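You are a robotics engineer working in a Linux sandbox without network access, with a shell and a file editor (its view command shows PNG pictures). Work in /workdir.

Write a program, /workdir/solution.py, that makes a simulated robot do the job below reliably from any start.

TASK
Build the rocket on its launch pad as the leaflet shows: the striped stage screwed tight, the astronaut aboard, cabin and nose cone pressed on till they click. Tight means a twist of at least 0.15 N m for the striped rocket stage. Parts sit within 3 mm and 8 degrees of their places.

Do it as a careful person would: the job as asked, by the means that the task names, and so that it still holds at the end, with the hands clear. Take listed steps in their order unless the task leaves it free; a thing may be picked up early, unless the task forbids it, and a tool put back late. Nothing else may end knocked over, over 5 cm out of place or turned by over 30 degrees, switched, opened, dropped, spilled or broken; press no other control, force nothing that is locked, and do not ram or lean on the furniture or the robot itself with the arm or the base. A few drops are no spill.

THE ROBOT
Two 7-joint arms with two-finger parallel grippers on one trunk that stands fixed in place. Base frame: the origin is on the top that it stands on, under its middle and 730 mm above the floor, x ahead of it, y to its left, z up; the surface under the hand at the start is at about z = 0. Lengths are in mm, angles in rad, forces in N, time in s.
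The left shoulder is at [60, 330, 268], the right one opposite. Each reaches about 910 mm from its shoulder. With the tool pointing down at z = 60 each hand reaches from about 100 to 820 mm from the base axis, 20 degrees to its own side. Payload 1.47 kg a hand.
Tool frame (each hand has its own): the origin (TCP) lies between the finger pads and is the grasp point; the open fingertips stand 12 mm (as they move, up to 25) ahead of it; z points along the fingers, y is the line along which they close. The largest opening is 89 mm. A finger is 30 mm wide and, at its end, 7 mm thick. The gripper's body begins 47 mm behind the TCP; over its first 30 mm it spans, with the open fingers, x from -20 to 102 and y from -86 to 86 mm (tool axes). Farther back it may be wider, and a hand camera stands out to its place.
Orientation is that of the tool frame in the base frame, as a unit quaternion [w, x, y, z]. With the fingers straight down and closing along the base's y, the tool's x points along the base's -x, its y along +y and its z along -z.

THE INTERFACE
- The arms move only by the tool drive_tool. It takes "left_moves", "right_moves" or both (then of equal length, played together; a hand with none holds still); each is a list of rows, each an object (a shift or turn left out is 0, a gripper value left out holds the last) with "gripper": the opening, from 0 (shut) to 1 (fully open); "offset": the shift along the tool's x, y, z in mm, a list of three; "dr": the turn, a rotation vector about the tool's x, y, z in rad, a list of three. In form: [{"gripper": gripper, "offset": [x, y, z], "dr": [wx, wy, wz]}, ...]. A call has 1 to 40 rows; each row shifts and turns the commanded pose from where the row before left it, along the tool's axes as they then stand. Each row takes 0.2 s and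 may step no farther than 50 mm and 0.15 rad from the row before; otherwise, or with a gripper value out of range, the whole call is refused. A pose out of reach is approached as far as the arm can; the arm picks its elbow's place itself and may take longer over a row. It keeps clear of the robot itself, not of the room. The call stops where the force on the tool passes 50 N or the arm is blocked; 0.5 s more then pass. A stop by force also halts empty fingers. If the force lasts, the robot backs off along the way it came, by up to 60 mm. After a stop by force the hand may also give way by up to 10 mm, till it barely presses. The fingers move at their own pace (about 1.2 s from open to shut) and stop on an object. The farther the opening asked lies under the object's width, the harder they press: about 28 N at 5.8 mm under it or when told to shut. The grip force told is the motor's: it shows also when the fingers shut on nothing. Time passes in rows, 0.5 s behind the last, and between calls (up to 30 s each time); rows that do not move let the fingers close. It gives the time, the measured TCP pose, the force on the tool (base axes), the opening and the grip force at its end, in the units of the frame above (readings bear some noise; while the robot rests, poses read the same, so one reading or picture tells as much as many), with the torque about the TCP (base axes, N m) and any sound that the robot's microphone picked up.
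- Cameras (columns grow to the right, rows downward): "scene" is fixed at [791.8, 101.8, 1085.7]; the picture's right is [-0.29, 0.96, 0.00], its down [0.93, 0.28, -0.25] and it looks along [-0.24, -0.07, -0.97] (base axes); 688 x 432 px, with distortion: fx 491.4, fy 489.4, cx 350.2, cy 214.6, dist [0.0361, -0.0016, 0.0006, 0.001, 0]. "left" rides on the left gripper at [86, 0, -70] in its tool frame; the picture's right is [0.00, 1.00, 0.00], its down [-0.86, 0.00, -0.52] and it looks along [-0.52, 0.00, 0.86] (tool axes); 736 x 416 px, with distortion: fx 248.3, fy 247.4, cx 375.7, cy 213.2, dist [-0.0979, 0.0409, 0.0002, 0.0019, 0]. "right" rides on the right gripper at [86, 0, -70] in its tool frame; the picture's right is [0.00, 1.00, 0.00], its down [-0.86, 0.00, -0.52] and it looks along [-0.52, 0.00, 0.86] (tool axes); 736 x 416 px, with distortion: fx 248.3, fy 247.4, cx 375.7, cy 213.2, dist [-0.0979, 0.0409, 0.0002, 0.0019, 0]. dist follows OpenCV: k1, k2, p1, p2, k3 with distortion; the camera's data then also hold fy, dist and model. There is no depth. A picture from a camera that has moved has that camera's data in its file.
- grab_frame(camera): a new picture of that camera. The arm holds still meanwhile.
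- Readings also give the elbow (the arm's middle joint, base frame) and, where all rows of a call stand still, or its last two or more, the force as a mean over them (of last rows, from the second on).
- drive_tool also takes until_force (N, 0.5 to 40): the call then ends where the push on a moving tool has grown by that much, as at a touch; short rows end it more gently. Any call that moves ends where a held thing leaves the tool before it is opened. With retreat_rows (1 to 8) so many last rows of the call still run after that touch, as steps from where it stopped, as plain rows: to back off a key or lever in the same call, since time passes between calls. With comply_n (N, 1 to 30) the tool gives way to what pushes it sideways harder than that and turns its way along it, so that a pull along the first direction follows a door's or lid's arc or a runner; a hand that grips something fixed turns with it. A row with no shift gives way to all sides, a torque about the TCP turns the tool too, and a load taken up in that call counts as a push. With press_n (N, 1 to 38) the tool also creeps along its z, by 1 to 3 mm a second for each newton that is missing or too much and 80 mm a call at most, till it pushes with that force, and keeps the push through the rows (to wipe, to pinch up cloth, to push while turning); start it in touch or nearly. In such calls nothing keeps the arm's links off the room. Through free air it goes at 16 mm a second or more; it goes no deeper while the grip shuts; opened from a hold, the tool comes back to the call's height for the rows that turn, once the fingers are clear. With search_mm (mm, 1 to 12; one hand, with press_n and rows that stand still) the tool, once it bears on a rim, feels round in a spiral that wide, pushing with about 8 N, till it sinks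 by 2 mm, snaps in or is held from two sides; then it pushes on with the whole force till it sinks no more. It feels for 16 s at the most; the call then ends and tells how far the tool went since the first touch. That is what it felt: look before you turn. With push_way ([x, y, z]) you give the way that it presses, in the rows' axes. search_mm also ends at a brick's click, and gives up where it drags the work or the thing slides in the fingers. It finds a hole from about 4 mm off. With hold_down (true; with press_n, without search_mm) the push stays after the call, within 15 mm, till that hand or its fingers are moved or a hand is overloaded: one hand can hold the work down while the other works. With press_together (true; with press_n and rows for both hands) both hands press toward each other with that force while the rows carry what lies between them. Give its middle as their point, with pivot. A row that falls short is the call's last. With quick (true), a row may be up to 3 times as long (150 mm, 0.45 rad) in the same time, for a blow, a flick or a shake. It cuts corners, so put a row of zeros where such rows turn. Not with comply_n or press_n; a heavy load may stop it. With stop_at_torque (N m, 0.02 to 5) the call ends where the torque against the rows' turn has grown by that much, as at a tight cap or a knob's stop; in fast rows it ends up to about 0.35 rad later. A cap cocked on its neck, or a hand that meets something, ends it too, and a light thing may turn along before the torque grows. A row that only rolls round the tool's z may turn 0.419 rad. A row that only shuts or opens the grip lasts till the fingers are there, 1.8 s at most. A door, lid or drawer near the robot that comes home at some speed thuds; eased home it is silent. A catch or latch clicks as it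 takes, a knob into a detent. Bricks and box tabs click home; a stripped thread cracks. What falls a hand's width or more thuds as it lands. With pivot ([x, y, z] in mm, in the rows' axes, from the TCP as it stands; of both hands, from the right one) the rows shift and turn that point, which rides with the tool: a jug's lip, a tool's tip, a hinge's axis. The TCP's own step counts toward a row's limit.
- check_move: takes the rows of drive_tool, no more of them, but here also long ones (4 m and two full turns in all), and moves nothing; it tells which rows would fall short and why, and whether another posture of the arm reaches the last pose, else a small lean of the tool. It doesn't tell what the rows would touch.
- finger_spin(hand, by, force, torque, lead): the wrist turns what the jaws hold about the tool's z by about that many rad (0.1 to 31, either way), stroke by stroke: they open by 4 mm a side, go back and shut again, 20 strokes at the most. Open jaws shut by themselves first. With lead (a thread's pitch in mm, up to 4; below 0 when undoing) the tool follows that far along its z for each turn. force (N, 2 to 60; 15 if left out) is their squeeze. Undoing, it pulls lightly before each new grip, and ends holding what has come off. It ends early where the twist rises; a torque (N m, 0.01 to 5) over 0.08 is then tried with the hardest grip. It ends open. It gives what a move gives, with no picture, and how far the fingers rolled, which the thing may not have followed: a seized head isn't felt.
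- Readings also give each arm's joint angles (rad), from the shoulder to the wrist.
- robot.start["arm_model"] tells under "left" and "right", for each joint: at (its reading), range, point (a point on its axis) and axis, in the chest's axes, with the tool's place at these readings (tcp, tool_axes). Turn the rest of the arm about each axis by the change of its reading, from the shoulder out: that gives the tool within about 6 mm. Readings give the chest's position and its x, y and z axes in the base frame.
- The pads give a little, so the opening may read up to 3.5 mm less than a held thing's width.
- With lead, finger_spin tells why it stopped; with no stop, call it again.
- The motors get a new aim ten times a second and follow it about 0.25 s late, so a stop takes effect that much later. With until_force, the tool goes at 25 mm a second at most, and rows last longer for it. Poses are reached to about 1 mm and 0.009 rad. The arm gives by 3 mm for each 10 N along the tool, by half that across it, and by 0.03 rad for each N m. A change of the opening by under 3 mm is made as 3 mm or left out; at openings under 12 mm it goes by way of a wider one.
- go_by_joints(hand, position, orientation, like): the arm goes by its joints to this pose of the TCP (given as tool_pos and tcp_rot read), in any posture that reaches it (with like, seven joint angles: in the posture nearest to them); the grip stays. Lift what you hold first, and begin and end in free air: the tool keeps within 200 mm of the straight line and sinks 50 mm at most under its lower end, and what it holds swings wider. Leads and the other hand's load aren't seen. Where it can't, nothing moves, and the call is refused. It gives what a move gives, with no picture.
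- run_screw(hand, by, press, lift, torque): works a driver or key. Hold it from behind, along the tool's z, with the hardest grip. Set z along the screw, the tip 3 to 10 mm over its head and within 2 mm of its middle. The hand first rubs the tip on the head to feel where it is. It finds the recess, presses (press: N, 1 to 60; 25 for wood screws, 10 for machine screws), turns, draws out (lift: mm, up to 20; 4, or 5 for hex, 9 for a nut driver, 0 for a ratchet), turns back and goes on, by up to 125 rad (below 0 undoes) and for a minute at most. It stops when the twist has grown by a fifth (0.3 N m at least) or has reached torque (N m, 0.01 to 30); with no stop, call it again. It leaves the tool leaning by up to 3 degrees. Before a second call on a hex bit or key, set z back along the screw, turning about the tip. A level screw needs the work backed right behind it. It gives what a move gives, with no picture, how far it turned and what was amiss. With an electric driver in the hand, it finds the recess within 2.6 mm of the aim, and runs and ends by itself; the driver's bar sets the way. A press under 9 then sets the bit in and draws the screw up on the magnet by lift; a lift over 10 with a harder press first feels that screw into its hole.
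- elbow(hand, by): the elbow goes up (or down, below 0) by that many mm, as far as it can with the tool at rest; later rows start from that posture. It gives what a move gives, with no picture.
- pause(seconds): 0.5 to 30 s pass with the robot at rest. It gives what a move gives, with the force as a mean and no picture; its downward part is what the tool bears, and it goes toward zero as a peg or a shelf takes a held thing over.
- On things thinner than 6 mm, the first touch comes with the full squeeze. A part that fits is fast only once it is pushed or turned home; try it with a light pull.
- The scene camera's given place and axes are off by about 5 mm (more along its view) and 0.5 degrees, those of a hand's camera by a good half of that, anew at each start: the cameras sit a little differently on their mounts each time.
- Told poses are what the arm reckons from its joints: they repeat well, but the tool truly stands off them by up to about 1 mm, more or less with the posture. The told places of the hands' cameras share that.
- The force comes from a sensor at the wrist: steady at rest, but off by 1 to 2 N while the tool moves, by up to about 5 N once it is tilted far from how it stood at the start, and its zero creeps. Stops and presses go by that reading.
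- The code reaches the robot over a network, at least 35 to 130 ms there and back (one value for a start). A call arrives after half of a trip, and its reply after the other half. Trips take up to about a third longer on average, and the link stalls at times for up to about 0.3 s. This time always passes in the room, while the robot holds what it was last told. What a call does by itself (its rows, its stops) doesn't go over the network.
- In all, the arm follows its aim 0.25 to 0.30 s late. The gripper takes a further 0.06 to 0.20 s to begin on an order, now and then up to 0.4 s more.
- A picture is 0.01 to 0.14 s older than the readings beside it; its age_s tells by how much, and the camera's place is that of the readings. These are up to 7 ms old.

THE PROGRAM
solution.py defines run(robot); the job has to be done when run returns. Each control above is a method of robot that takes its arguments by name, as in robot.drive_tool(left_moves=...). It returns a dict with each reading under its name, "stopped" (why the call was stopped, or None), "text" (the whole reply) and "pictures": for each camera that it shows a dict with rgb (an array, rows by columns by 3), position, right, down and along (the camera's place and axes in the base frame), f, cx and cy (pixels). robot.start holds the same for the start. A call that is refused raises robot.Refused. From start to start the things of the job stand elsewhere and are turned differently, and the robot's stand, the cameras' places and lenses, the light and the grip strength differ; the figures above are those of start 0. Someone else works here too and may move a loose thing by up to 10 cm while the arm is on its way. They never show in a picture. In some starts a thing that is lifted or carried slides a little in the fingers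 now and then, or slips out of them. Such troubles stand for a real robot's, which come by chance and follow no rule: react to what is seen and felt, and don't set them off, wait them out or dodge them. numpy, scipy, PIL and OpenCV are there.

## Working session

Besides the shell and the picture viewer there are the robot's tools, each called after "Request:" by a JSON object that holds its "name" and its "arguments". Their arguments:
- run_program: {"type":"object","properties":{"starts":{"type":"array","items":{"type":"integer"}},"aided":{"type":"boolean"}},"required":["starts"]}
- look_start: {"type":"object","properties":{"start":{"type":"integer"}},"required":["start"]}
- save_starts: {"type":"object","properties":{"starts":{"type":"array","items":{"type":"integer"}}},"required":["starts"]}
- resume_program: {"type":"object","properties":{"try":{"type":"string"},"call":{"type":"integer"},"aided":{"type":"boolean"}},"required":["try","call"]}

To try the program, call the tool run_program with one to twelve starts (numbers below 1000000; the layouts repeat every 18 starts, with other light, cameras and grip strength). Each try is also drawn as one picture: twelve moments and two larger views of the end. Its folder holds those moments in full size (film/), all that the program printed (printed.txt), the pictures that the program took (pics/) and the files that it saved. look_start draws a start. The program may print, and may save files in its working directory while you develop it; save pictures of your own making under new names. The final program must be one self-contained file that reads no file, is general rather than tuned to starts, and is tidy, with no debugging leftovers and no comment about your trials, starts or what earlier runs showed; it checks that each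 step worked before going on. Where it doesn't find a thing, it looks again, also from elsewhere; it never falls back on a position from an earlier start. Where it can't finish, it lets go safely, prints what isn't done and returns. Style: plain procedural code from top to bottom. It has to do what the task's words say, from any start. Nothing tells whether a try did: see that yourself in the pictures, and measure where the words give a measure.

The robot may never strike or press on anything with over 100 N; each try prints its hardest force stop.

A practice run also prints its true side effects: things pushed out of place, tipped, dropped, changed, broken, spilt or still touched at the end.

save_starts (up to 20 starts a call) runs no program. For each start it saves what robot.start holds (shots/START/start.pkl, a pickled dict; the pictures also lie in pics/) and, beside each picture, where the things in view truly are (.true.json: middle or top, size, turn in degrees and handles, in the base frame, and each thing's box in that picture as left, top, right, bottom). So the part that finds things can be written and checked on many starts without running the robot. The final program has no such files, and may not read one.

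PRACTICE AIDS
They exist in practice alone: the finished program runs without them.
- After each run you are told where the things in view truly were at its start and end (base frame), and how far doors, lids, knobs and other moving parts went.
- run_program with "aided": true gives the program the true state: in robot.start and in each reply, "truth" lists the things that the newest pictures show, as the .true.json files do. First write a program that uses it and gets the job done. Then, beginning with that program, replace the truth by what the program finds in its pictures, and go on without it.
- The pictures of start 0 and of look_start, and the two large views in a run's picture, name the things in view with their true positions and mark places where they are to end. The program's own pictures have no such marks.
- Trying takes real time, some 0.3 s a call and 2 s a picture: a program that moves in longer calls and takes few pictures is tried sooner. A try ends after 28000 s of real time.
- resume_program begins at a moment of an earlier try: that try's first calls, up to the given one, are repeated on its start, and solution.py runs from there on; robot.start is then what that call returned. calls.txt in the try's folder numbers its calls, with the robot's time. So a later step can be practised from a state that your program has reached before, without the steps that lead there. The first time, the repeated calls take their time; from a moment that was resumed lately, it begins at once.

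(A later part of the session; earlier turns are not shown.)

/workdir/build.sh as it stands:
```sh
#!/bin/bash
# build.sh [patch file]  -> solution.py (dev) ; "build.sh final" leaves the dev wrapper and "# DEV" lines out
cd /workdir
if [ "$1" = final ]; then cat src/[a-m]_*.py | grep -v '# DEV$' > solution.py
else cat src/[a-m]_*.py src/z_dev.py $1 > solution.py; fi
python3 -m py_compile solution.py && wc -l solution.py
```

```bash
cd /workdir; cat src/j_build.py src/m_main.py; cat tmp/skew.py
```

```text
# ------------------------------------------------------------------------------------ building

# For each kind of part: the part that guides it, its seat in that part's frame, and how far over the
# seat it enters, is held from all sides, and is in.
SEATS = {
    "nozzle": ("pad", shift(z=12), 92, 62, 27),
    "tail": ("pad", shift(z=36), 68, 42, 2.5),
    "fin": ("tail", shift(13.45, 0, -17), 39, 33, 2.5),
    "ring": ("pad", shift(z=80), 24, 0, 2.5),
    "stage": ("pad", shift(z=90), 14, 0, 8.5),
    "cabin": ("stage", shift(z=50), 7, 0, 3.5),
    "astronaut": ("cabin", shift(z=12), 28, 0, 3.3),
    "nose": ("cabin", shift(z=32.7), 26, 0, 3.8),
}
NOZZLE_DROP = 25
OFFSETS = np.array(list(itertools.product(np.arange(-3, 3.1, 0.2), repeat=2)))
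TIGHT = 0.21
THREAD_PITCH = 1.25
WRIST_SWING = 2.6


def seats_of(name):
    """The poses in which a part would be in its place."""
    base, seat, *_ = SEATS[kind_of(name)]
    seats = [pose_of(base) @ spin(angle) @ seat for angle in turns_of("tail" if name in FINS else name)]
    return [seat for seat in seats if name not in FINS
            or all(np.linalg.norm((seat - pose_of(other))[:3, 3]) > 8 for other in FINS if other in STATE["rocket"])]


def nearest_seat(name):
    return min(seats_of(name), key=lambda seat: np.linalg.norm((seat - pose_of(name))[:3]))


def height_over(seat, name, view):
    """How high a view shows a part over its seat; infinite if it does not show it there at all."""
    shape, others = SHAPES[kind_of(name)], solids([name], seat[:3, 3], 150)
    poses = [seat, scan(shape, seat, [view], np.array([shift(z=height) for height in np.arange(0, 16, 0.5)]), others)]
    poses = [fit(shape, pose, [view], (2.5, 1.5), (0.5, 0.5, 1.5, 0.01, 0.01, 0.02), others=others) for pose in poses]
    shares = [edge_share(shape, pose, [view], others) for pose in poses]
    print('   over seat', np.array(shares), np.array([(pose - seat)[2, 3] for pose in poses]))  # DEV
    return ((poses[1] if shares[1] > shares[0] + 0.02 else poses[0]) - seat)[2, 3] if max(shares) > 0.2 else np.inf


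def sight_on_rocket(name, hand):
    """Looks where the rocket is and how high over its seat a part stands. Gives that height."""
    view = snap(hand)
    if not track_rocket([view], but=name):
        return np.inf
    height = height_over(nearest_seat(name), name, view)
    note(name, shift(z=min(height, 20)) @ nearest_seat(name))
    return height


def take_as_seated(name):
    """Counts a part to the rocket if it was seen in its place. Tells whether it was."""
    pose, seat = pose_of(name), nearest_seat(name)
    miss = (pose - seat)[:3, 3]
    show('seat check', pose, seat)  # DEV
    proud = {"stage": 8.5, "cabin": 3.5, "nose": 3.8}.get(name, 2.2)
    seated = np.linalg.norm(miss[:2]) < 2.5 and -2.5 < miss[2] < proud and angle_between(pose[:3, 2], Z) < 0.12
    if seated:
        note(name, shift(z=miss[2] * (name == "stage")) @ seat)
        STATE["rocket"].append(name)
    return seated


def bring(hand, name):
    """Carries the held part over its seat and measures both there. Gives the tool's pose at the seat."""
    thing = STATE["things"][name]
    base, _, entry, *_ = SEATS[thing["kind"]]
    for _ in range(4):
        k = visit(hand, [shift(z=entry + 14) @ seat @ inverse(thing["in hand"]) for seat in seats_of(name)], 3)
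        if k is None:
            raise Trouble(f"the {hand} hand can't bring the {name} to the rocket")
        view = look_in_hand(hand)
        before = pose_of("pad")  # DEV
        if not track_rocket([view]):
            find_rocket()
            continue
        show('pad moved', pose_of("pad"), before); b4 = pose_of(base)  # DEV
        others = solids([base], middle_of(base), 150)
        guide = fit(SHAPES[base], pose_of(base), [view], (2.5, 1.5), (1, 1, 0.1, 0.001, 0.001, 0.01), others=others)
        show('guide ' + base, guide, b4)  # DEV
        goal = guide @ inverse(pose_of(base)) @ seats_of(name)[k] @ inverse(thing["in hand"])
        if np.linalg.norm((shift(z=entry + 14) @ goal - STATE["aim"][hand])[:3, 3]) < 6:
            return goal
    raise Trouble(f"the {name} did not come to rest over its place")


def fit_from_aside(name, own, aside):
    """How a fin over the rocket sits in the fingers, by its own hand's view and by one from its side.
    The rocket shows how far the two arms disagree."""
    shape, tool, pad = SHAPES["fin"], own["tool"], pose_of("pad")
    if track_rocket([aside]):
        aside["told"] = shift(*(pad - pose_of("pad"))[:3, 3]) @ aside["told"]
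        move_rocket(pad)
    pose, others = tool @ STATE["things"][name]["in hand"], solids([name], tool[:3, 3], 150)
    steps = itertools.product(np.arange(-8, 9), [0], np.arange(-10, 11), [0], np.arange(-8, 9) * 0.035, [0])
    changes = np.array([moved(np.eye(4), np.array(step), shape["middle"]) for step in steps])
    pose = scan(SHAPES["fin's outline"], pose, [aside], changes, others)
    pose = fit(shape, pose, [own, aside], (2, 2, 1.5), (2, 0.2, 2, 0.004, 0.05, 0.004), tool[:3, :3], others)
    print('   aside share', edge_share(shape, pose, [aside], others), edge_share(shape, pose, [own], others))  # DEV
    return inverse(tool) @ pose if edge_share(shape, pose, [aside], others) > 0.25 else STATE["things"][name]["in hand"]


def look_from_aside(hand):
    """Has the other hand look how a fin sits in the fingers, as its own hand's camera sees it edge on."""
    name, other = STATE["held"][hand], other_hand(hand)
    stations = np.array(list(itertools.product((0, np.pi), (0, 0.4, -0.4, 0.8, -0.8), (210, 250, 300, 350), (-0.45, -0.7))))
    choices = [looking_at(middle_of(name), distance, heading(told_pose(hand)[:3, 1]) + side + turned, pitch)
               for side, turned, distance, pitch in stations]
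    if visit(other, choices, prices=3 * stations[:, 1] ** 2 + stations[:, 2] / 40) is not None:
        STATE["things"][name]["in hand"] = fit_from_aside(name, snap(hand), snap(other))
        park(other)


def likeliest_offset(misses, doubt):
    """Where to try next, beside the goal: near it, but away from the offsets that missed."""
    chance = (1 + (OFFSETS ** 2).sum(1) / doubt ** 2) ** -2
    for miss in misses:
        chance *= 1 - 0.85 * np.exp(-((OFFSETS - miss) ** 2).sum(1) / 0.3)
    return OFFSETS[chance.argmax()]


def lower(hand, height, pace, force):
    """Moves the tool down to a height, or till it touches with a force. Tells whether it touched."""
    return bool(drive(hand, shift(z=height - STATE["aim"][hand][2, 3]) @ STATE["aim"][hand], pace, until_force=force)["stopped"])


def insert(hand, name, goal, doubt):
    """Lowers the held part to its seat. Where it lands on a rim, it lifts it and tries beside that
    point. Tells whether the part is in."""
    _, _, entry, guided, inside = SEATS[kind_of(name)]
    end = goal[2, 3] + (NOZZLE_DROP if name == "nozzle" else -2)
    drive(hand, shift(z=entry + 5) @ goal, 6)
    tare(hand)
    lowest, misses, force = np.inf, [], 4
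    while len(misses) < 5 * doubt:
        if not lower(hand, max(end, STATE["aim"][hand][2, 3] - 8), 1.3, force):
            lower(hand, end, 2.2, 4)
        *aside, left = (told_pose(hand) - goal)[:3, 3]
        print('   left', round(left, 1), np.array(aside), felt(hand))  # DEV
        if left < inside:
            return True
        if left < lowest - 1.5:
            lowest, misses, force = left, [], 8
        elif left < guided:
            break
        else:
            misses.append(aside)
            twist = (0, 0.04, -0.04, 0, 0.08, -0.08)[len(misses) % 6] * (name == "tail")
            drive(hand, shift(*likeliest_offset(misses, doubt), left + 3) @ goal @ spin(twist), 6)
            force = 4
    drive(hand, shift(z=goal[2, 3] + entry + 14 - STATE["aim"][hand][2, 3]) @ STATE["aim"][hand], 3)
    return False


def fetch(name, attempt):
    """Takes a part in the grasp that it is put on with, after standing it up where that is needed.
    Gives the hand, or None if the part is in its place already."""
    seats = [shift(z=NOZZLE_DROP * (name == "nozzle")) @ seat for seat in seats_of(name)]
    for _ in range(5):
        (hand, views), cost = locate(name, attempt), np.inf
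        if take_as_seated(name):
            return None
        if pose_of(name)[2, 2] > 0.4:
            hand, cost, plan = choose_hand(hand, lambda hand: plan_mounting(hand, name, seats), 7)
        if np.isfinite(cost) and (name in FINS or cost < 25 or cost < plan_turning(hand, name)[0] + 12):
            pick_up(hand, name, views, *plan)
            return hand
        if name not in FINS:
            rearrange(nearest_hands(middle_of(name))[0], name, views)
            continue
        hand, cost, plan = choose_hand(hand, lambda hand: plan_edge_grasp(hand, name), 20)
        if np.isfinite(cost):
            pick_up(hand, name, views, *plan)
            return hand_over(hand, name)
        drag_clear(name)
    raise Trouble(f"the {name} did not come to stand")


def put_on(name, attempt):
    """Fetches a part and puts it on the rocket."""
    hand = fetch(name, attempt)
    if hand is None:
        return
    STATE["clicks"] = 0
    for doubt in (1.0, 1.3, 1.8, 3.0):
        if insert(hand, name, bring(hand, name), doubt):
            break
        if name in FINS:
            look_from_aside(hand)
    else:
        raise Trouble(f"the {name} does not go in")
    if felt(hand)[2] > 1.5:
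        bear_down(hand, 0, 1)
    back_off(hand)
    if sight_on_rocket(name, hand) > 10 or not take_as_seated(name):
        raise Trouble(f"the {name} is not seen in its place")


def come_over(name, attempt, tool, gap):
    """Takes a hand to where it will grip or press a part of the rocket, given as the tool's pose
    on that part. Gives the hand and that pose, as a last look has it."""
    hand = nearest_hands(middle_of(name))[attempt % 3 == 2]
    park(other_hand(hand))
    for _ in range(3):
        tools = [spin(angle) @ tool for angle in turns_of(name)]
        k = visit(hand, [shift(z=APPROACH) @ pose_of(name) @ choice for choice in tools], 5)
        if k is None:
            break
        if track_rocket([snap(hand)]):
            set_gap(hand, gap)
            return hand, pose_of(name) @ tools[k]
        find_rocket()
    raise Trouble(f"the {hand} hand can't get at the {name}")


def wrist_roll(hand):
    """How far the wrist has rolled about the tool's z."""
    return joint_angles(hand)[6] * roll_sense(hand)


def screw_on(hand, angle, **options):
    """Turns the tool to the right, following the thread. Tells whether it was stopped."""
    goal = STATE["aim"][hand] @ spin(angle) @ shift(z=THREAD_PITCH * angle / (2 * np.pi))
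    return bool(drive(hand, goal, twist=0.1, **options)["stopped"])


def run_down(hand):
    """Turns the gripped stage till it resists or the wrist's swing is used up. Tells whether it resists."""
    for angle in [(WRIST_SWING - wrist_roll(hand)) / 4] * 4:
        bear_down(hand, 14, 2)
        stopped = angle > 0 and screw_on(hand, angle, stop_at_torque=0.09)
        print('   roll', round(wrist_roll(hand), 2), stopped, felt(hand), told_pose(hand)[:3, 3])  # DEV
        if stopped:
            return True
    return False


def tighten(hand):
    """Turns the gripped stage in small steps while it resists. Gives the torque that it came to."""
    bear_down(hand, 20)
    torques = [0.0] * 4
    while len(torques) < 30 and wrist_roll(hand) < WRIST_SWING + 0.3:
        screw_on(hand, 0.025)
        torques.append(felt(hand)[5])
        print('   tighten', round(wrist_roll(hand), 2), felt(hand), told_pose(hand)[:3, 3])  # DEV
        if np.median(torques[-5:]) >= TIGHT or len(torques) > 12 and np.median(torques[-7:]) < 0.06:
            break
    return np.median(torques[-5:])


def screw_tight(name, attempt):
    """Turns the stage down the stud, stroke by stroke, till it resists with the torque TIGHT."""
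    hand, goal = come_over(name, attempt, grasp_pose(name, 0), 64)
    drive(hand, goal, 10, until_force=6)
    twist = 0.0
    for _ in range(8):
        for _ in range(2):
            drive(hand, STATE["aim"][hand] @ spin(max(-WRIST_SWING - wrist_roll(hand), -3)), twist=0.4)
        if sight_on_rocket(name, hand) > 10:
            raise Trouble("the stage is not seen on its stud")
        STATE["aim"][hand] = tool = told_pose(hand)
        show('stage from tool', pose_of(name), STATE["aim"][hand])  # DEV
        drive(hand, frame((pose_of(name) @ grasp_pose(name, 0))[:3, 3], swing(tool[:3, 2], -Z) @ tool[:3, :3]), 3)
        tare(hand)
        if abs(set_gap(hand, 0) - GRIPS[name][0]) > 3:
            raise Trouble("the fingers missed the stage")
        if twist > 0.1 or run_down(hand):
            twist = tighten(hand)
        bear_down(hand, 0, 1)
        set_gap(hand, 64)
        if twist >= TIGHT:
            break
    drive(hand, shift(z=APPROACH) @ STATE["aim"][hand], 15)
    if sight_on_rocket(name, hand) > 2.5 or twist < TIGHT:
        raise Trouble("the stage is not tight on its seat")
    note(name, nearest_seat(name))


def press_home(name, attempt):
    """Presses on the cabin's floor or the nose's tip with shut fingertips till it clicks."""
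    if STATE["clicks"]:
        return
    top, aside = {"cabin": (16.7, 0), "nose": (69.4, 3.5)}[name]
    hand, goal = come_over(name, attempt, pointing_down(top * Z, 0) @ shift(0, aside, -finger_reach(0)), 0)
    drive(hand, shift(z=28 if name == "cabin" else 10) @ goal, 10)
    tare(hand)
    drive(hand, shift(z=-5) @ goal, 2.2, until_force=4)
    if abs((told_pose(hand) - goal)[2, 3] - 1) > 3.5:
        raise Trouble(f"the fingers did not land on the {name}")
    for force in (9, 15, 21, 27, 33, 38, 42):
        if not STATE["clicks"]:
            bear_down(hand, force, 2)
            print('   press', force, (told_pose(hand) - goal)[:3, 3], felt(hand))  # DEV
    bear_down(hand, 0, 1)
    drive(hand, shift(z=APPROACH) @ STATE["aim"][hand], 10)
    if not STATE["clicks"]:
        raise Trouble(f"the {name} did not click")


def make_room(name, attempt):
    """Moves loose parts that lie on or against the launch pad to a board."""
    for part in itertools.chain(*LOOK_ALIKES):
        if part in STATE["things"] and np.linalg.norm((middle_of(part) - middle_of(name))[:2]) < 62 + SHAPES[part]["radius"]:
            hand, views = locate(part, attempt)
            rearrange(hand, part, views)


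# ------------------------------------------------------------------------------------- the job

STEPS = [(make_room, "pad"), (put_on, "nozzle"), (put_on, "tail"), *[(put_on, fin) for fin in FINS], (put_on, "ring"),
         (put_on, "stage"), (screw_tight, "stage"), (put_on, "cabin"), (press_home, "cabin"), (put_on, "astronaut"),
         (put_on, "nose"), (press_home, "nose")]


def lay_down(hand):
    """Lowers the held part straight down till it touches."""
    tare(hand)
    lower(hand, 0, 4, 3)


def free_hands():
    """Brings both hands clear and empty after a step that failed."""
    for hand in HANDS:
        for way in (set_down, lay_down):
            try:
                if STATE["held"][hand]:
                    drive(hand, shift(z=50 * (way is set_down)) @ STATE["aim"][hand], 10)
                    way(hand)
            except (Trouble, STATE["robot"].Refused) as trouble:
                print(trouble)
        if STATE["aim"][hand][2, 3] < 280 or STATE["held"][hand]:
            back_off(hand)


def do_step(step, name):
    """Tries a step till it works, five times at the most. Tells whether it did."""
    for attempt in range(5):
        try:
            step(name, attempt)
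            return True
        except (Trouble, STATE["robot"].Refused) as trouble:
            print(f"{step.__name__} {name}: {trouble}")
            free_hands()
    return False


def run(robot):
    begin(robot)
    homes = {hand: shift(z=max(0, 350 - pose[2, 3])) @ pose for hand, pose in STATE["aim"].items()}
    done = 0
    try:
        survey()
        while done < len(STEPS) and do_step(*STEPS[done]):
            done += 1
        for hand in HANDS:
            visit(hand, [homes[hand]])
    except (Trouble, robot.Refused) as trouble:
        print(trouble)
    print("Not done:", ", ".join(f"{step.__name__} {name}" for step, name in STEPS[done:]) or "nothing")
STOP_AT = 7
_SKEWS = dict(zip(FINS, [(4, 0.08, 0), (5, -0.08, np.pi), (3, -0.1, 0), (4, 0.07, np.pi)]))
_pick_up = pick_up
def pick_up(hand, name, views, grasp, width, gap, posture):
    if name not in _SKEWS or width != 4: return _pick_up(hand, name, views, grasp, width, gap, posture)
    d, s, _ = _SKEWS.pop(name)
    real = grasp @ shift(z=finger_reach(4) - 5) @ spin(s, Y) @ shift(z=5 - finger_reach(4) - d)
    global look_in_hand
    keep, look_in_hand = look_in_hand, lambda hand: None
    try: _pick_up(hand, name, views, real, width, gap, posture)
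    finally: look_in_hand = keep
    STATE['real'] = inverse(real); STATE['things'][name]['in hand'] = inverse(grasp); STATE['force'] = True
    look_in_hand(hand)
_best_grasp = best_grasp
_plan_mounting = plan_mounting
def plan_mounting(hand, name, seats):
    if name not in FINS: return _plan_mounting(hand, name, seats)
    grasps = [grasp_pose('fin', a) for a in (0, np.pi)]
    want = _SKEWS[name][2] if name in _SKEWS else 0
    return best_grasp(hand, name, grasps, 4. * (np.array([0, np.pi]) != want), 4,
                      lambda k: postures(hand, [seat @ grasps[k] for seat in seats], 4, spare=[name], least=0.3)[1].min())
def _err(name):
    e = inverse(STATE['real']) @ STATE['things'][name]['in hand']
    print('ERR', name, 'rib foot', carry(e, np.array([2, 0, 22.8])) - [2, 0, 22.8], 'deg', np.degrees(turn_vector(e[:3, :3])))
_insert = insert
def insert(hand, name, goal, doubt):
    _err(name)
    if STATE.pop('force', False) and name in FORCED: return False
    return _insert(hand, name, goal, doubt)
FORCED = FINS
```

```bash
cd /workdir; for f in src/*.py; do b=$(basename $f); diff old/src_0100/$b $f > /dev/null || { echo "== $b"; diff old/src_0100/$b $f; }; done
```

```text
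== c_parts.py
7a8
> BLADE = [(4.1, 22.8), (12, 20.6), (34, 0), (45, 0), (45, 32.3), (22, 55.6), (11.2, 60.2), (4.1, 60.2)]
25,26c26
<         prism([[(4.1, 22.8), (12, 20.6), (34, 0), (45, 0), (45, 32.3), (22, 55.6), (11.2, 60.2), (4.1, 60.2)]],
<               -2.05, 2.05, "red", UPRIGHT, 2),
---
>         prism([BLADE], -2.05, 2.05, "red", UPRIGHT, 2),
27a28
>     "fin's outline": assemble(prism([[(0, 22.8), *BLADE, (0, 60.2)]], -0.7, 0.7, "red", UPRIGHT, 2)),
== j_build.py
91a92,118
> def fit_from_aside(name, own, aside):
>     """How a fin over the rocket sits in the fingers, by its own hand's view and by one from its side.
>     The rocket shows how far the two arms disagree."""
>     shape, tool, pad = SHAPES["fin"], own["tool"], pose_of("pad")
>     if track_rocket([aside]):
>         aside["told"] = shift(*(pad - pose_of("pad"))[:3, 3]) @ aside["told"]
>         move_rocket(pad)
>     pose, others = tool @ STATE["things"][name]["in hand"], solids([name], tool[:3, 3], 150)
>     steps = itertools.product(np.arange(-8, 9), [0], np.arange(-10, 11), [0], np.arange(-8, 9) * 0.035, [0])
>     changes = np.array([moved(np.eye(4), np.array(step), shape["middle"]) for step in steps])
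>     pose = scan(SHAPES["fin's outline"], pose, [aside], changes, others)
>     pose = fit(shape, pose, [own, aside], (2, 2, 1.5), (2, 0.2, 2, 0.004, 0.05, 0.004), tool[:3, :3], others)
>     print('   aside share', edge_share(shape, pose, [aside], others), edge_share(shape, pose, [own], others))  # DEV
>     return inverse(tool) @ pose if edge_share(shape, pose, [aside], others) > 0.25 else STATE["things"][name]["in hand"]
> 
> 
> def look_from_aside(hand):
>     """Has the other hand look how a fin sits in the fingers, as its own hand's camera sees it edge on."""
>     name, other = STATE["held"][hand], other_hand(hand)
>     stations = np.array(list(itertools.product((0, np.pi), (0, 0.4, -0.4, 0.8, -0.8), (210, 250, 300, 350), (-0.45, -0.7))))
>     choices = [looking_at(middle_of(name), distance, heading(told_pose(hand)[:3, 1]) + side + turned, pitch)
>                for side, turned, distance, pitch in stations]
>     if visit(other, choices, prices=3 * stations[:, 1] ** 2 + stations[:, 2] / 40) is not None:
>         STATE["things"][name]["in hand"] = fit_from_aside(name, snap(hand), snap(other))
>         park(other)
> 
> 
163c190,195
<     if not any(insert(hand, name, bring(hand, name), doubt) for doubt in (1.0, 1.3, 1.8, 3.0)):
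---
>     for doubt in (1.0, 1.3, 1.8, 3.0):
>         if insert(hand, name, bring(hand, name), doubt):
>             break
>         if name in FINS:
>             look_from_aside(hand)
>     else:
```

```bash
cd /workdir; python3 - <<'E'
p='src/m_main.py'; s=open(p).read()
s=s.replace("five times at the most","seven times at the most").replace("for attempt in range(5):\n        try:","for attempt in range(7):\n        try:")
open(p,'w').write(s)
E
grep -n "attempt" src/[a-i]_*.py | head -20; bash build.sh tmp/skew.py
```

```text
src/h_locate.py:124:def locate(name, attempt):
src/h_locate.py:144:            for hand in nearest_hands(middle)[::-1 if attempt % 3 == 2 else 1]:
2326 solution.py
```

Request:
{"name": "resume_program", "arguments": {"try": "043_start303", "call": 99, "aided": true}}

```text
start 303: the program ran to its end; ended at 499 s after 189 calls; force stops 0; side effects: none; picture: runs/046_start303/film.png
truly, at the start (base frame, mm): launch pad middle [436.0, 56.0, 52.0], turned -148.0 degrees; rocket nozzle middle [356.0, -307.0, 24.0], turned -95.0 degrees; slotted tail section middle [434.0, -221.0, 34.0], turned 48.0 degrees; locking ring middle [468.0, -370.0, 14.0], turned 161.0 degrees; rocket fin middle [554.0, 330.0, 43.0], turned 87.0 degrees; rocket fin middle [504.0, 332.0, 43.0], turned 87.0 degrees; rocket fin middle [454.0, 335.0, 43.0], turned 87.0 degrees; rocket fin middle [404.0, 337.0, 43.0], turned 87.0 degrees; astronaut figure middle [638.0, 118.0, 23.0], turned -33.0 degrees; striped rocket stage middle [576.0, -56.0, 24.0], turned -18.0 degrees; rocket cabin middle [605.0, 522.0, 28.0], turned -101.0 degrees; nose cone middle [465.0, 545.0, 23.0], turned 0.0 degrees; hull board middle [480.0, -240.0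, 6.0], turned 89.0 degrees; toy rocket leaflet middle [190.0, 42.0, 133.0], turned 89.0 degrees; fin board middle [492.0, 394.0, 17.0], turned 87.0 degrees
truly, at the end (base frame, mm): launch pad middle [437.0, 55.0, 52.0], turned -148.0 degrees; rocket nozzle middle [437.0, 55.0, 24.0], turned -53.0 degrees; slotted tail section middle [437.0, 55.0, 58.0], turned 32.0 degrees; locking ring middle [468.0, -370.0, 14.0], turned 161.0 degrees; rocket fin middle [418.0, 85.0, 49.0], turned 122.0 degrees; rocket fin middle [467.0, 74.0, 49.0], turned 32.0 degrees; rocket fin middle [407.0, 36.0, 49.0], turned -148.0 degrees; rocket fin middle [456.0, 25.0, 49.0], turned -58.0 degrees; astronaut figure middle [638.0, 118.0, 23.0], turned -33.0 degrees; striped rocket stage middle [576.0, -56.0, 24.0], turned -18.0 degrees; rocket cabin middle [605.0, 522.0, 28.0], turned -102.0 degrees; nose cone middle [461.0, 547.0, 22.0], turned -1.0 degrees; toy rocket leaflet middle [190.0, 42.0, 133.0], turned 89.0 degrees; hull board middle [480.0, -240.0, 6.0], turned 89.0 degrees; fin board middle [492.0, 394.0, 17.0], turned 87.0 degrees
resumed /workdir/ckpt/208.3_400_438.pkl 0.6000000000000227
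TRUTH moved nose cone [465. 545.  23.] [461. 547.  22.] at 230.9 step fin 1
TRUTH slid fin 1 [-0.8 -0.3  5.7] dtilt -4.8
ERR fin 1 rib foot [-0.1   0.01  1.21] deg [ 0.13 -0.1  -0.03]
ERR fin 1 rib foot [ 0.65 -0.01  0.  ] deg [ 0.07 -0.   -0.06]
put_on fin 2: the fin 2 slipped out of the left hand
ERR fin 2 rib foot [-0.38  0.02  6.22] deg [0.07 4.59 0.01]
TRUTH slid fin 3 [0.2 0.8 2.2] dtilt 6.0
ERR fin 3 rib foot [0.86 0.05 0.33] deg [ 0.15 -5.74 -0.02]
TRUTH slid fin 3 [0.3 0.9 2.4] dtilt 6.0
ERR fin 3 rib foot [0.22 0.1  0.93] deg [ 0.29 -0.01 -0.06]
TRUTH slid fin 4 [0.  0.4 4.3] dtilt 4.0
ERR fin 4 rib foot [0.51 0.09 2.1 ] deg [ 0.03 -4.02  0.05]
ERR fin 4 rib foot [-0.02  0.08  0.57] deg [-0.07 -0.56  0.03]
ERR fin 4 rib foot [-0.12  0.01 -2.54] deg [-0.1  -2.5   0.03]
dev stop
Not done: put_on ring, put_on stage, screw_tight stage, put_on cabin, press_home cabin, put_on astronaut, put_on nose, press_home nose
real 381 cpu 31 MB 192 pictures 42 sim 498.5
```

View /workdir/runs/046_start303/film.png

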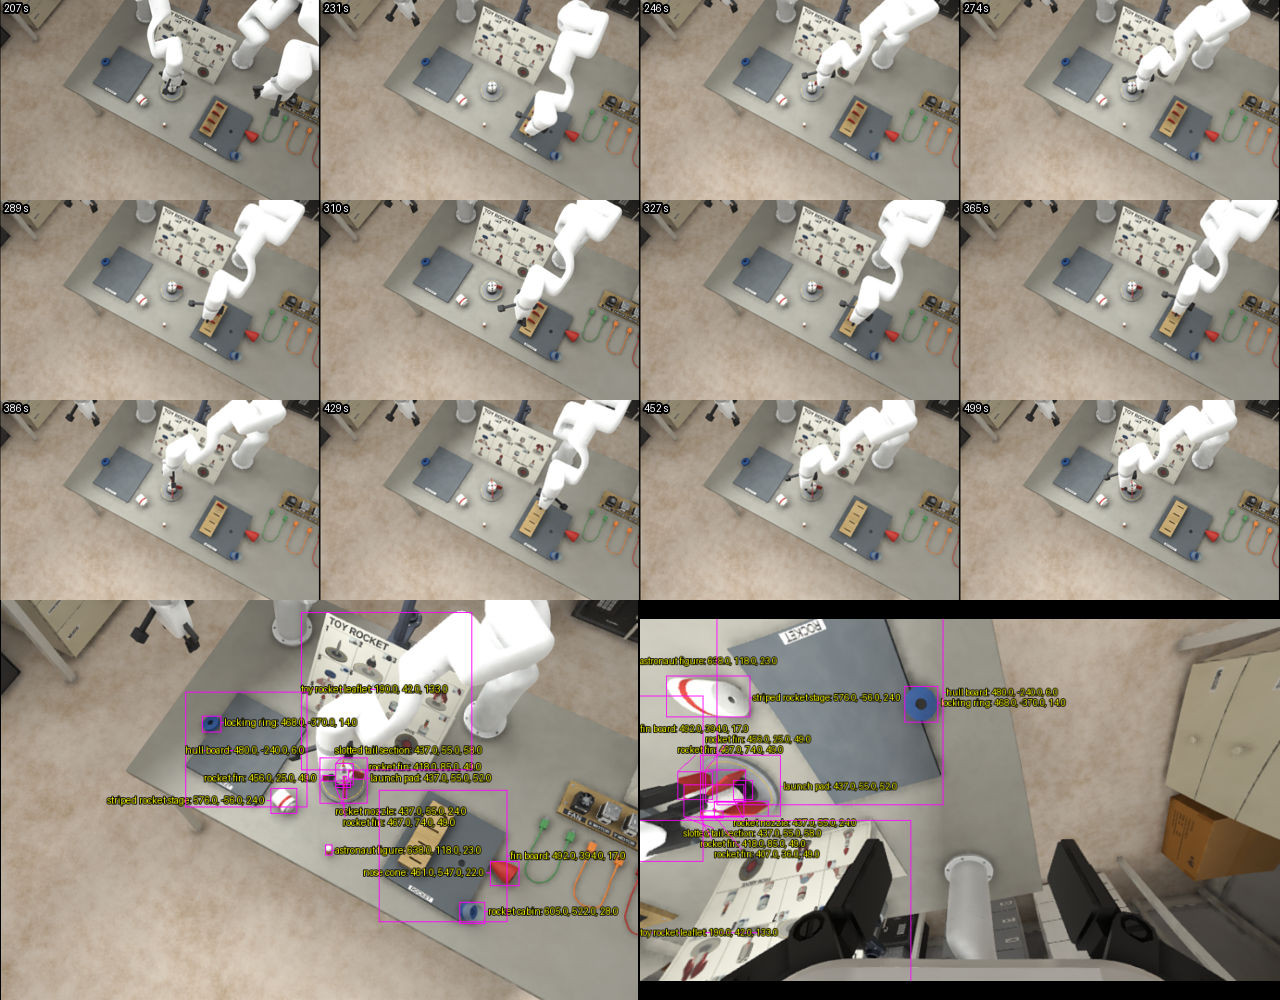

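```bash
cd /workdir; grep -n -A60 "fin 4" runs/046_start303/log.txt | tail -80 | cut -c1-200; cat src/a_head.py src/b_shapes.py src/c_parts.py
```

```text
107:== 6 put_on fin 4 time 403.7 call 129 real 240 shots 30
108:   search fin 4 2 130 0.49 at [403.6 337.8  43. ] tilt 2 | truth off [-0.4  0.8 -0. ] tilt 2 dyaw 0.4
109-   seat check [-250.35  108.79   -6.48] deg [ -2.2    0.28 145.34]
110-   planned left 3.8306000679506953
111-   last look, share 0.64 [-0.23 -0.24  0.4 ] deg [-0.02  0.31  0.19]
112:   gripped fin 4 4.0 25.6
113:   truth in hand fin 4 [-0.7  0.2  3.9] dtilt -0.2
114-   in hand evidence [31. 31. 32. 21. 31. 38. 24. 34. 38. 26. 34. 38. 30. 28. 32. 18.]
115-   pixels 0.0
116-   in hand [ 0.   -0.21  0.  ] deg [ 0.16  0.   -0.11]
117:TRUTH slid fin 4 [0.  0.4 4.3] dtilt 4.0
118-   in hand evidence [28. 28. 21. 17. 24. 20. 21. 20. 15. 22. 20. 10. 25. 28. 22. 14.]
119-   pixels 0.0
120-   in hand [0.01 0.11 0.01] deg [-0.13  0.01  0.06]
121-   track [0.62 0.61 0.6 ] [ 0.44 -0.16 -0.14] yaw 0.2
122-   pad moved [ 0.29 -0.37 -0.14] deg [0.   0.02 0.17]
123-   guide tail [ 0.14 -0.36  0.01] deg [ 0.    0.01 -0.26]
124:ERR fin 4 rib foot [0.51 0.09 2.1 ] deg [ 0.03 -4.02  0.05]
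125:   truth in hand fin 4 [0.4 0.  3.4] dtilt 4.0
126-   track [0.62 0.61 0.6 ] [ 0.67 -0.75 -0.01] yaw -0.5
127-   aside share 0.6308328713812877 0.5835656741725985
128:   truth in hand fin 4 [1.  0.5 3.1] dtilt 2.0
129-   in hand evidence [25. 26. 22. 18. 24. 15. 18. 24. 13. 19. 18. 11. 24. 25. 21. 14.]
130-   pixels 0.0
131-   in hand [ 0.02 -0.03 -0.01] deg [-0.03  0.   -0.  ]
132-   track [0.62 0.61 0.6 ] [-0.11  0.45 -0.18] yaw 0.0
133-   pad moved [ 0.15  0.44 -0.18] deg [0.   0.02 0.04]
134-   guide tail [ 0.14 -0.35  0.01] deg [ 0.    0.01 -0.16]
135:ERR fin 4 rib foot [-0.02  0.08  0.57] deg [-0.07 -0.56  0.03]
136-   left 3.0 [0.14 0.28] [-0.3   0.6   0.    0.02  0.    0.  ]
137-   left 2.9 [0.14 0.28] [-0.7   0.3   0.4   0.03 -0.03  0.01]
138:   truth in hand fin 4 [0.5 0.7 3.4] dtilt 2.0
139-   track [0.62 0.62 0.6 ] [ 0.81 -1.54  0.  ] yaw -0.2
140-   aside share 0.6068918410708386 0.5388080858103252
141:   truth in hand fin 4 [0.8 0.7 1.2] dtilt 0.0
142-   in hand evidence [27. 28. 23. 22. 28. 17. 23. 23. 14. 28. 24. 12. 28. 26. 23. 18.]
143-   pixels 0.0
144-   in hand [ 0.03  0.06 -0.02] deg [-0.03  0.01  0.01]
145-   track [0.61 0.6  0.59] [ 0.45 -0.54 -0.23] yaw -0.2
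146-   pad moved [ 0.09 -0.7  -0.23] deg [ 0.    0.01 -0.17]
147-   guide tail [ 0.11 -0.37  0.01] deg [ 0.    0.   -0.34]
148:ERR fin 4 rib foot [-0.12  0.01 -2.54] deg [-0.1  -2.5   0.03]
149-   left 40.3 [ 0.86 -0.41] [-0.4  -0.2   0.6   0.06 -0.02  0.  ]
150-   left 40.3 [ 0.76 -0.01] [ 0.2  -0.8   0.9   0.12  0.01  0.  ]
151-   left 40.3 [ 0.46 -0.61] [-0.4  -0.3   0.5   0.07 -0.02  0.01]
152-   left 40.2 [ 0.26 -0.11] [-0.2  -0.5   1.    0.09 -0.02  0.  ]
153-   left 0.2 [-0.24  0.79] [ 0.   -0.2   0.6   0.09  0.01  0.01]
154-   track [0.59 0.58 0.56] [-0.34 -0.11 -0.14] yaw 0.2
155-   over seat [0.65 0.65] [1.07 1.21]
156-   seat check [-0.   -0.    1.07] deg [0. 0. 0.]
157-== 7 put_on ring time 498.5 call 189 real 381 shots 42
158-dev stop
159-Not done: put_on ring, put_on stage, screw_tight stage, put_on cabin, press_home cabin, put_on astronaut, put_on nose, press_home nose
160-real 381 cpu 31 MB 192 pictures 42 sim 498.5
"""Builds the toy rocket on its launch pad with two arms.

Lengths are in mm, angles in rad, forces in N. A pose is a 4 x 4 matrix. Every part is found by
fitting its known shape to the edges in pictures of the hand cameras: where it lies, how it sits
in the fingers and where it has come to rest on the rocket.
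"""
import itertools

import cv2
import numpy as np
from scipy import fft
from scipy.optimize import linear_sum_assignment
from scipy.spatial.transform import Rotation

X, Y, Z = np.eye(3)
HANDS = ("left", "right")


# ------------------------------------------------------------------------------------ geometry

def unit(v):
    v = np.asarray(v, float)
    return v / (np.linalg.norm(v, axis=-1, keepdims=True) + 1e-12)


def turn(vector):
    """Rotation matrix of a rotation vector."""
    return cv2.Rodrigues(np.asarray(vector, float))[0]


def turn_vector(matrix):
    return Rotation.from_matrix(matrix).as_rotvec()


def frame(origin=(0, 0, 0), axes=np.eye(3)):
    pose = np.eye(4)
    pose[:3, :3], pose[:3, 3] = axes, origin
    return pose


def shift(x=0.0, y=0.0, z=0.0):
    return frame((x, y, z))


def spin(angle, axis=Z):
    return frame(axes=turn(angle * axis))


def inverse(pose):
    return frame(-pose[:3, :3].T @ pose[:3, 3], pose[:3, :3].T)


def carry(pose, points):
    return points @ pose[:3, :3].T + pose[:3, 3]


def angle_between(a, b):
    return float(np.arccos(np.clip(unit(a) @ unit(b), -1, 1)))


def swing(a, b):
    """The smallest rotation that takes direction a to direction b."""
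    normal = np.cross(unit(a), unit(b))
    if np.linalg.norm(normal) < 1e-9:
        normal = np.cross(a, X if abs(a[0]) < 0.9 else Y)
    return turn(unit(normal) * angle_between(a, b))


def wrap(angle, period=2 * np.pi):
    return (angle + period / 2) % period - period / 2


def heading(vector):
    return float(np.arctan2(vector[1], vector[0]))


def level(angle):
    """The horizontal direction with this heading."""
    return np.array([np.cos(angle), np.sin(angle), 0.0])


def moved(pose, step, about):
    """The pose shifted by step[:3] and turned by the rotation vector step[3:] about a point."""
    rotation = turn(step[3:])
    return frame(about + step[:3] - rotation @ about, rotation) @ pose


# -------------------------------------------------------------------------------------- shapes

def section(polygons):
    """A table of the depth (below 0: distance) of points in a plane figure."""
    corners = np.vstack(polygons)
    pitch = max(0.25, np.ptp(corners, axis=0).max() / 300)
    low, high = corners.min(0) - 24 * pitch, corners.max(0) + 24 * pitch
    grid = np.stack(np.meshgrid(*[np.arange(a, b, pitch) for a, b in zip(low, high)], indexing="ij"), -1)
    distance, inside = np.full(grid.shape[:2], np.inf), np.zeros(grid.shape[:2], bool)
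    for polygon in polygons:
        for a, b in zip(polygon, np.roll(polygon, -1, 0)):
            side, offset = b - a, grid - a
            share = np.clip(offset @ side / (side @ side + 1e-12), 0, 1)
            distance = np.minimum(distance, np.linalg.norm(offset - share[..., None] * side, axis=-1))
            spanned = (a[1] > grid[..., 1]) != (b[1] > grid[..., 1])
            inside ^= spanned & ((offset[..., 0] * side[1] < offset[..., 1] * side[0]) == (side[1] > 0))
    return dict(low=low, pitch=pitch, table=np.where(inside, distance, -distance).astype(np.float32))


def section_depth(figure, u, v):
    i, j = (u - figure["low"][0]) / figure["pitch"], (v - figure["low"][1]) / figure["pitch"]
    rows, columns = figure["table"].shape
    ci, cj = np.clip(i, 0, rows - 1), np.clip(j, 0, columns - 1)
    inner, beyond = figure["table"][(ci + 0.5).astype(int), (cj + 0.5).astype(int)], np.hypot(i - ci, j - cj) * figure["pitch"]
    return np.where(beyond > 0, -np.hypot(inner, beyond), inner)


def spread(a, b, spacing):
    """Evenly spaced points between a and b."""
    count = max(1, round(np.linalg.norm(b - a) / spacing))
    return a + (np.arange(count)[:, None] + 0.5) / count * (b - a)


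def circle(radius, height, spacing):
    count = max(12, round(2 * np.pi * radius / spacing))
    out = np.array([level(a) for a in (np.arange(count) + 0.5) * 2 * np.pi / count])
    return radius * out + height * Z, out


def lathe(corners, spacing=2.5, clear=False):
    """A turned piece. Its outline runs from the bottom up and outside first, as (radius, height,
    colour of the side that begins there); sides without a colour are not looked for."""
    outline = np.array([corner[:2] for corner in corners], float)
    paints = [corner[2] for corner in corners]
    sides = np.roll(outline, -1, 0) - outline
    normals = unit(sides[:, ::-1] * [1, -1])
    piece = dict(edges=[], walls=[], skin=[], clear=clear, cut=False, frame=None)
    for k, (radius, height) in enumerate(outline):
        sharp = normals[k] @ normals[k - 1] < 0.68 or paints[k] != paints[k - 1]
        if radius > 0 and sharp and (paints[k] or paints[k - 1]):
            points, out = circle(radius, height, spacing)
            piece["edges"].append(np.hstack([points, np.cross(Z, out)]))
        if paints[k]:
            if normals[k, 0] > 0.3:
                piece["walls"] += [[*at, *normals[k]] for at in spread(outline[k], outline[k] + sides[k], spacing)]
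            for r, z in spread(outline[k], outline[k] + sides[k], 2.4 * spacing):
                points, out = circle(r, z, 2.8 * spacing)
                piece["skin"] += [(p, normals[k, 0] * o + normals[k, 1] * Z, paints[k]) for p, o in zip(points, out)]
    mirrored = np.vstack([outline, outline[::-1] * [-1, 1]])
    solid = outline[0, 0] == 0 and outline[-1, 0] == 0
    piece["figure"] = section([np.delete(mirrored, [len(outline), -1], 0) if solid else outline])
    piece["corners"] = np.vstack([circle(r, z, max(r, 1) / 4)[0] for r, z in outline])
    return piece


def prism(polygons, low, high, paint, pose=np.eye(4), spacing=2.5, cut=False):
    """A piece of even thickness: counter-clockwise polygons in x and y, from z = low to high."""
    polygons = [np.array(polygon, float) for polygon in polygons]
    piece = dict(edges=[], walls=[], skin=[], clear=False, cut=cut, frame=inverse(pose), span=(low, high),
                 figure=section(polygons))
    lines, skin = [], []
    for polygon in polygons:
        for a, b in zip(polygon, np.roll(polygon, -1, 0)):
            lines += [(np.r_[a, low], np.r_[b, low]), (np.r_[a, high], np.r_[b, high]), (np.r_[a, low], np.r_[a, high])]
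            for at in spread(a, b, 2.4 * spacing):
                skin += [(p, np.cross(unit(np.r_[b - a, 0]), Z)) for p in spread(np.r_[at, low], np.r_[at, high], 2.4 * spacing)]
    corners = np.vstack(polygons)
    bounds = zip(corners.min(0)[:, None], corners.max(0)[:, None])
    for at in itertools.product(*[spread(a, b, 2.4 * spacing)[:, 0] for a, b in bounds]):
        if section_depth(piece["figure"], *np.array(at)) > 1:
            skin += [(np.r_[at, low], -Z), (np.r_[at, high], Z)]
    if paint:
        for a, b in lines:
            points = carry(pose, spread(a, b, spacing))
            piece["edges"].append(np.hstack([points, np.tile(pose[:3, :3] @ unit(b - a), (len(points), 1))]))
        piece["skin"] = [] if cut else [(carry(pose, p), pose[:3, :3] @ n, paint) for p, n in skin]
    piece["corners"] = carry(pose, np.array([a for line in lines for a in line]))
    return piece


def rectangle(x0, x1, y0, y1):
    return [(x0, y0), (x1, y0), (x1, y1), (x0, y1)]


def piece_depth(piece, points):
    if piece["frame"] is None:
        return section_depth(piece["figure"], np.hypot(points[..., 0], points[..., 1]), points[..., 2])
    local = carry(piece["frame"], points)
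    across = section_depth(piece["figure"], local[..., 0], local[..., 1])
    along = np.minimum(local[..., 2] - piece["span"][0], piece["span"][1] - local[..., 2])
    return np.where((across < 0) & (along < 0), -np.hypot(across, along), np.minimum(across, along))


def depth(shape, points, opaque=False):
    """How deep points lie in a shape (below 0: how far outside it)."""
    result = np.full(points.shape[:-1], -np.inf)
    for piece in shape["pieces"]:
        if not (opaque and piece["clear"]):
            inner = piece_depth(piece, points)
            result = np.minimum(result, -inner) if piece["cut"] else np.maximum(result, inner)
    return result


def assemble(*pieces):
    """A shape from pieces, with the edges and the coloured points that lie on its outside."""
    shape = dict(pieces=pieces)
    edges = [np.zeros((0, 6))]
    for piece in pieces:
        for points in piece["edges"]:
            keep = np.ones(len(points), bool)
            for other in pieces:
                if other is not piece and not piece["cut"]:
                    scale, limit = ([0.99, 0.99, 1], -0.3) if other["cut"] else (1, 0.3)
                    keep &= piece_depth(other, points[:, :3] * scale) < limit
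            edges.append(points[keep])
    skin = [spot for piece in pieces for spot in piece["skin"]]
    spots, normals = (np.array([spot[k] for spot in skin]).reshape(-1, 3) for k in (0, 1))
    outside = np.flatnonzero((depth(shape, spots + 0.8 * normals) < 0) & (depth(shape, spots - 0.6 * normals) > 0))
    outside = np.random.default_rng(0).permutation(outside)
    corners = np.vstack([piece["corners"] for piece in pieces if not piece["cut"]])
    middle = (corners.min(0) + corners.max(0)) / 2
    shape.update(edges=np.vstack(edges), walls=np.array([w for piece in pieces for w in piece["walls"]]).reshape(-1, 4),
                 spots=spots[outside], normals=normals[outside], paints=np.array([spot[2] for spot in skin])[outside],
                 corners=corners, middle=middle, radius=np.linalg.norm(corners - middle, axis=1).max())
    return shape


def outline(shape, eye):
    """Points and directions of a shape's edges, and of its round walls as seen from an eye."""
    r, z, out, up = shape["walls"].T
    cosine = (r - up * (eye[2] - z) / out) / (np.hypot(*eye[:2]) + 1e-9)
    seen = np.abs(cosine) < 0.98
    parts = [shape["edges"]]
    for sign in (1, -1):
        angle = heading(eye) + sign * np.arccos(cosine[seen])
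        c, s = np.cos(angle), np.sin(angle)
        parts.append(np.c_[r[seen] * c, r[seen] * s, z[seen], -up[seen] * c, -up[seen] * s, out[seen]])
    both = np.vstack(parts)
    return both[:, :3], both[:, 3:]


def hidden(points, eye, solids):
    """Which points are hidden from the eye by the solids, given as (shape, pose, least depth)."""
    covered = np.zeros(len(points), bool)
    for shape, pose, least in solids:
        back = inverse(pose)
        local, source = carry(back, points), carry(back, eye)
        rays = unit(source - local)
        closest = ((shape["middle"] - local) * rays).sum(1)
        half = np.sqrt(np.maximum((shape["radius"] + 2) ** 2 - ((shape["middle"] - local) ** 2).sum(1) + closest ** 2, 0))
        near, far = np.maximum(closest - half, 0.8), np.minimum(closest + half, np.linalg.norm(source - local, axis=1))
        hit = np.flatnonzero((far > near) & ~covered)
        if len(hit):
            along = near[hit, None] + (far - near)[hit, None] * np.linspace(0, 1, 36) ** 1.3
            samples = (local[hit, None] + along[..., None] * rays[hit, None]).astype(np.float32)
            covered[hit] = depth(shape, samples, opaque=True).max(1) > least
    return covered


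# --------------------------------------------------------------------------- the kit and the hand

UPRIGHT = frame(axes=np.array([X, Z, -Y]).T)
SIDEWAYS = frame(axes=np.array([Y, Z, X]).T)
T_SLOT = np.array([(13.2, -4.9), (17.9, -4.9), (17.9, -2.3), (23.9, -2.3), (23.9, 2.3), (17.9, 2.3), (17.9, 4.9), (13.2, 4.9)])
BLADE = [(4.1, 22.8), (12, 20.6), (34, 0), (45, 0), (45, 32.3), (22, 55.6), (11.2, 60.2), (4.1, 60.2)]
SHEET = shift(0, -96, 5) @ spin(1.044, X)
PANELS = [(x, x + 101, y, y + 88.4) for x in (-202, -101, 0, 101) for y in (93.7, 182.1)]
PANELS += [(left, right, 5.3, 93.7) for left, right in ((-202, -101), (-101, 50.5), (50.5, 202))]
BOARD = prism([rectangle(-120, 120, -140, 140)], 0, 12, "slate", spacing=7)

SHAPES = {
    "pad": assemble(
        lathe([(0, 0, None), (68, 0, None), (68, 10.5, None), (67.2, 11, "grey"), (59.95, 12.1, "yellow"), (57.25, 12.1, "grey"),
               (31.2, 12.1, "steel"), (0, 12.1, None)], 4),
        prism([rectangle(-6, 6, -6, 6)], 12, 84.4, "steel"),
        lathe([(0, 84, None), (4, 84, None), (4, 91, "steel"), (4, 101.8, "steel"), (3, 104.4, "steel"), (0, 104.4, None)], 1.5)),
    "nozzle": assemble(lathe([(8.7, 0, "black"), (20.7, 0, "black"), (20.7, 8, "black"), (14, 24, "black"), (8.7, 24, None)], 2)),
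    "tail": assemble(
        lathe([(0, 0, "white"), (24.1, 0, "white"), (24.1, 44, "white"), (0, 44, None)]),
        prism([T_SLOT @ turn(k * np.pi / 2 * Z)[:2, :2] for k in range(4)], 4.7, 44.01, "white", cut=True),
        prism([rectangle(-6.15, 6.15, -6.15, 6.15)], -0.01, 44.01, "white", cut=True)),
    "fin": assemble(
        prism([BLADE], -2.05, 2.05, "red", UPRIGHT, 2),
        prism([rectangle(0, 4.1, 22.8, 60.2)], -4.68, 4.68, "red", UPRIGHT, 2)),
    "fin's outline": assemble(prism([[(0, 22.8), *BLADE, (0, 60.2)]], -0.7, 0.7, "red", UPRIGHT, 2)),
    "ring": assemble(lathe([(8.8, 0, "blue"), (26, 0, "blue"), (26, 9.9, "blue"), (8.8, 9.9, None)])),
    "stage": assemble(
        lathe([(4.5, 0, "white"), (24, 0, "white"), (24, 30, "red"), (24, 37.9, "white"), (24, 50, "white"), (17, 50, "white"),
               (17, 55.5, "white"), (15.5, 57, "white"), (0, 57, None), (0, 16, None), (4.5, 16, None)])),
    "cabin": assemble(
        lathe([(0, 7, "blue"), (17.3, 7, None), (17.3, 0, "blue"), (24, 0, "blue"), (24, 11.8, "bluish"), (11.9, 11.8, "bluish"),
               (11.9, 16.7, "bluish"), (9.7, 16.7, "bluish"), (9.7, 11.8, "bluish"), (0, 11.8, None)]),
        lathe([(21, 11.8, None), (24, 11.8, "glass"), (24, 40, "glass"), (21, 40, None)], clear=True)),
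    "astronaut": assemble(
        lathe([(0, 0, "orange"), (8.9, 0, "orange"), (8.9, 4.6, "orange"), (7.75, 8.6, "orange"), (8.75, 23.5, "orange"),
               (5.7, 29.9, "white"), (7.0, 32.4, "white"), (7.9, 34.9, "black"), (7.9, 39.5, "white"), (7.6, 42, "white"),
               (4.3, 46, "white"), (0, 46, None)], 1.5)),
    "nose": assemble(
        lathe([(24.4, 0, "red"), (27.45, 0, "red"), (27.6, 10, "red"), (26.1, 20, "red"), (23.25, 30, "red"), (19.25, 40, "red"),
               (14.5, 50, "red"), (8.5, 60, "red"), (1.1, 69.4, "red"), (0, 69.4, None), (0, 30, None), (12.2, 30, None),
               (12.2, 7, "red"), (24.4, 7, None)])),
    "hull board": assemble(BOARD),
    "fin board": assemble(BOARD, prism([rectangle(-95, -25, -90, 110)], 12, 34, "wood", spacing=6)),
    "leaflet": assemble(prism([[(-92, 0), (96, 0), (10, 180)]], -205, 205, None, SIDEWAYS),
                        prism([rectangle(-210, 210, -2, 301)], -2, 0, "paper", SHEET, 12),
                        prism([rectangle(*panel) for panel in PANELS], 0, 0.01, "paper", SHEET, 30)),
    "stand": assemble(lathe([(0, 0, None), (52, 0, None), (52, 70, None), (25, 100, None), (25, 900, None), (0, 900, None)]),
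                      *[prism([circle(66, 0, 25)[0][:, :2] + (60, y)], 0, 150, None) for y in (-330, 330)]),
}
FINS = ("fin 1", "fin 2", "fin 3", "fin 4")

CAMERA_MOUNT = frame((86, 0, -70), np.array([[0, 1, 0], [-0.8559, 0, -0.5172], [-0.5172, 0, 0.8559]]).T)
FINGER = assemble(prism([[(0, 0), (0, -42), (6, -60), (40, -85), (52, -68), (22, -42), (10, -38), (10, -17), (7.5, -15), (7.5, 0)]],
                        -15, 15, None, SIDEWAYS))
FULL_GAP = 89.0

# The outline of an open finger as the hand's camera sees it: lines in the tool frame, with the way out of the finger.
FINGER_LINES = np.array([((-14.9, 44.4, -22), (-14.9, 44.4, 6), -2 * X), ((-10, 44.4, 9.7), (10, 44.4, 9.7), 2 * Z),
                         ((14, 47.2, 10.2), (14, 50, 10.2), Z), ((14, 52.3, -3), (14, 52.3, 9), Y),
                         ((14, 53.4, -26), (14, 53.4, -11), Y)])
FINGER_POINTS, FINGER_TANGENTS, FINGER_OUTWARD = np.array(
    [(point, unit(b - a), out) for side in (1, -1) for a, b, out in FINGER_LINES * [1, side, 1] for point in spread(a, b, 1.5)]
).transpose(1, 0, 2)

STATE = {"mount error": {camera: np.eye(4) for camera in HANDS + ("scene",)}, "things": {}, "aim": {},
         "held": dict.fromkeys(HANDS), "tare": dict.fromkeys(HANDS, np.zeros(6)), "clicks": 0, "table": {},
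         "not there": [], "not reached": [], "grasps tried": [], "rocket": []}


def kind_of(name):
    return "fin" if name in FINS else name


def finger_reach(gap):
    """How far the fingertips stand ahead of the TCP at an opening."""
    return float(np.sqrt(55 ** 2 - (gap / 2 - 9) ** 2) - 29.8)


def finger_poses(gap):
    return [spin(angle) @ shift(0, gap / 2, finger_reach(gap)) for angle in (0, np.pi)]


def hand_balls(gap):
    """Balls (x, y, z, radius) in the tool frame that cover the hand."""
    finger = [(x, 3.5, z, 3.5) for x in (-11.5, -4, 4, 11.5) for z in (-3.5, -10)]
    finger += [(x, 6.5, z, 7) for x in (-9, 0, 9) for z in (-18, -27, -36)] + [(0, 14, -50, 17), (0, 27, -64, 17), (0, 37, -74, 19)]
    balls = [(x, side * (y + gap / 2), z + finger_reach(gap), r) for x, y, z, r in finger for side in (1, -1)]
    balls += [(x, y, -58, 13) for x in (-12, 12) for y in (-42, -21, 0, 21, 42)] + [(0, y, -82, 31) for y in (-27, 0, 27)]
    balls += [(0, y, z, 41) for y in (-18, 18) for z in (-112, -145)] + [(0, 0, -180, 48)]
    balls += [(92, 0, -81, 25), (68, 0, -98, 14), (50, 0, -110, 14)] + [(-42, y, z, 18.5) for y in (-5, 5) for z in (-99, -110)]
    return np.array(balls, float)
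```

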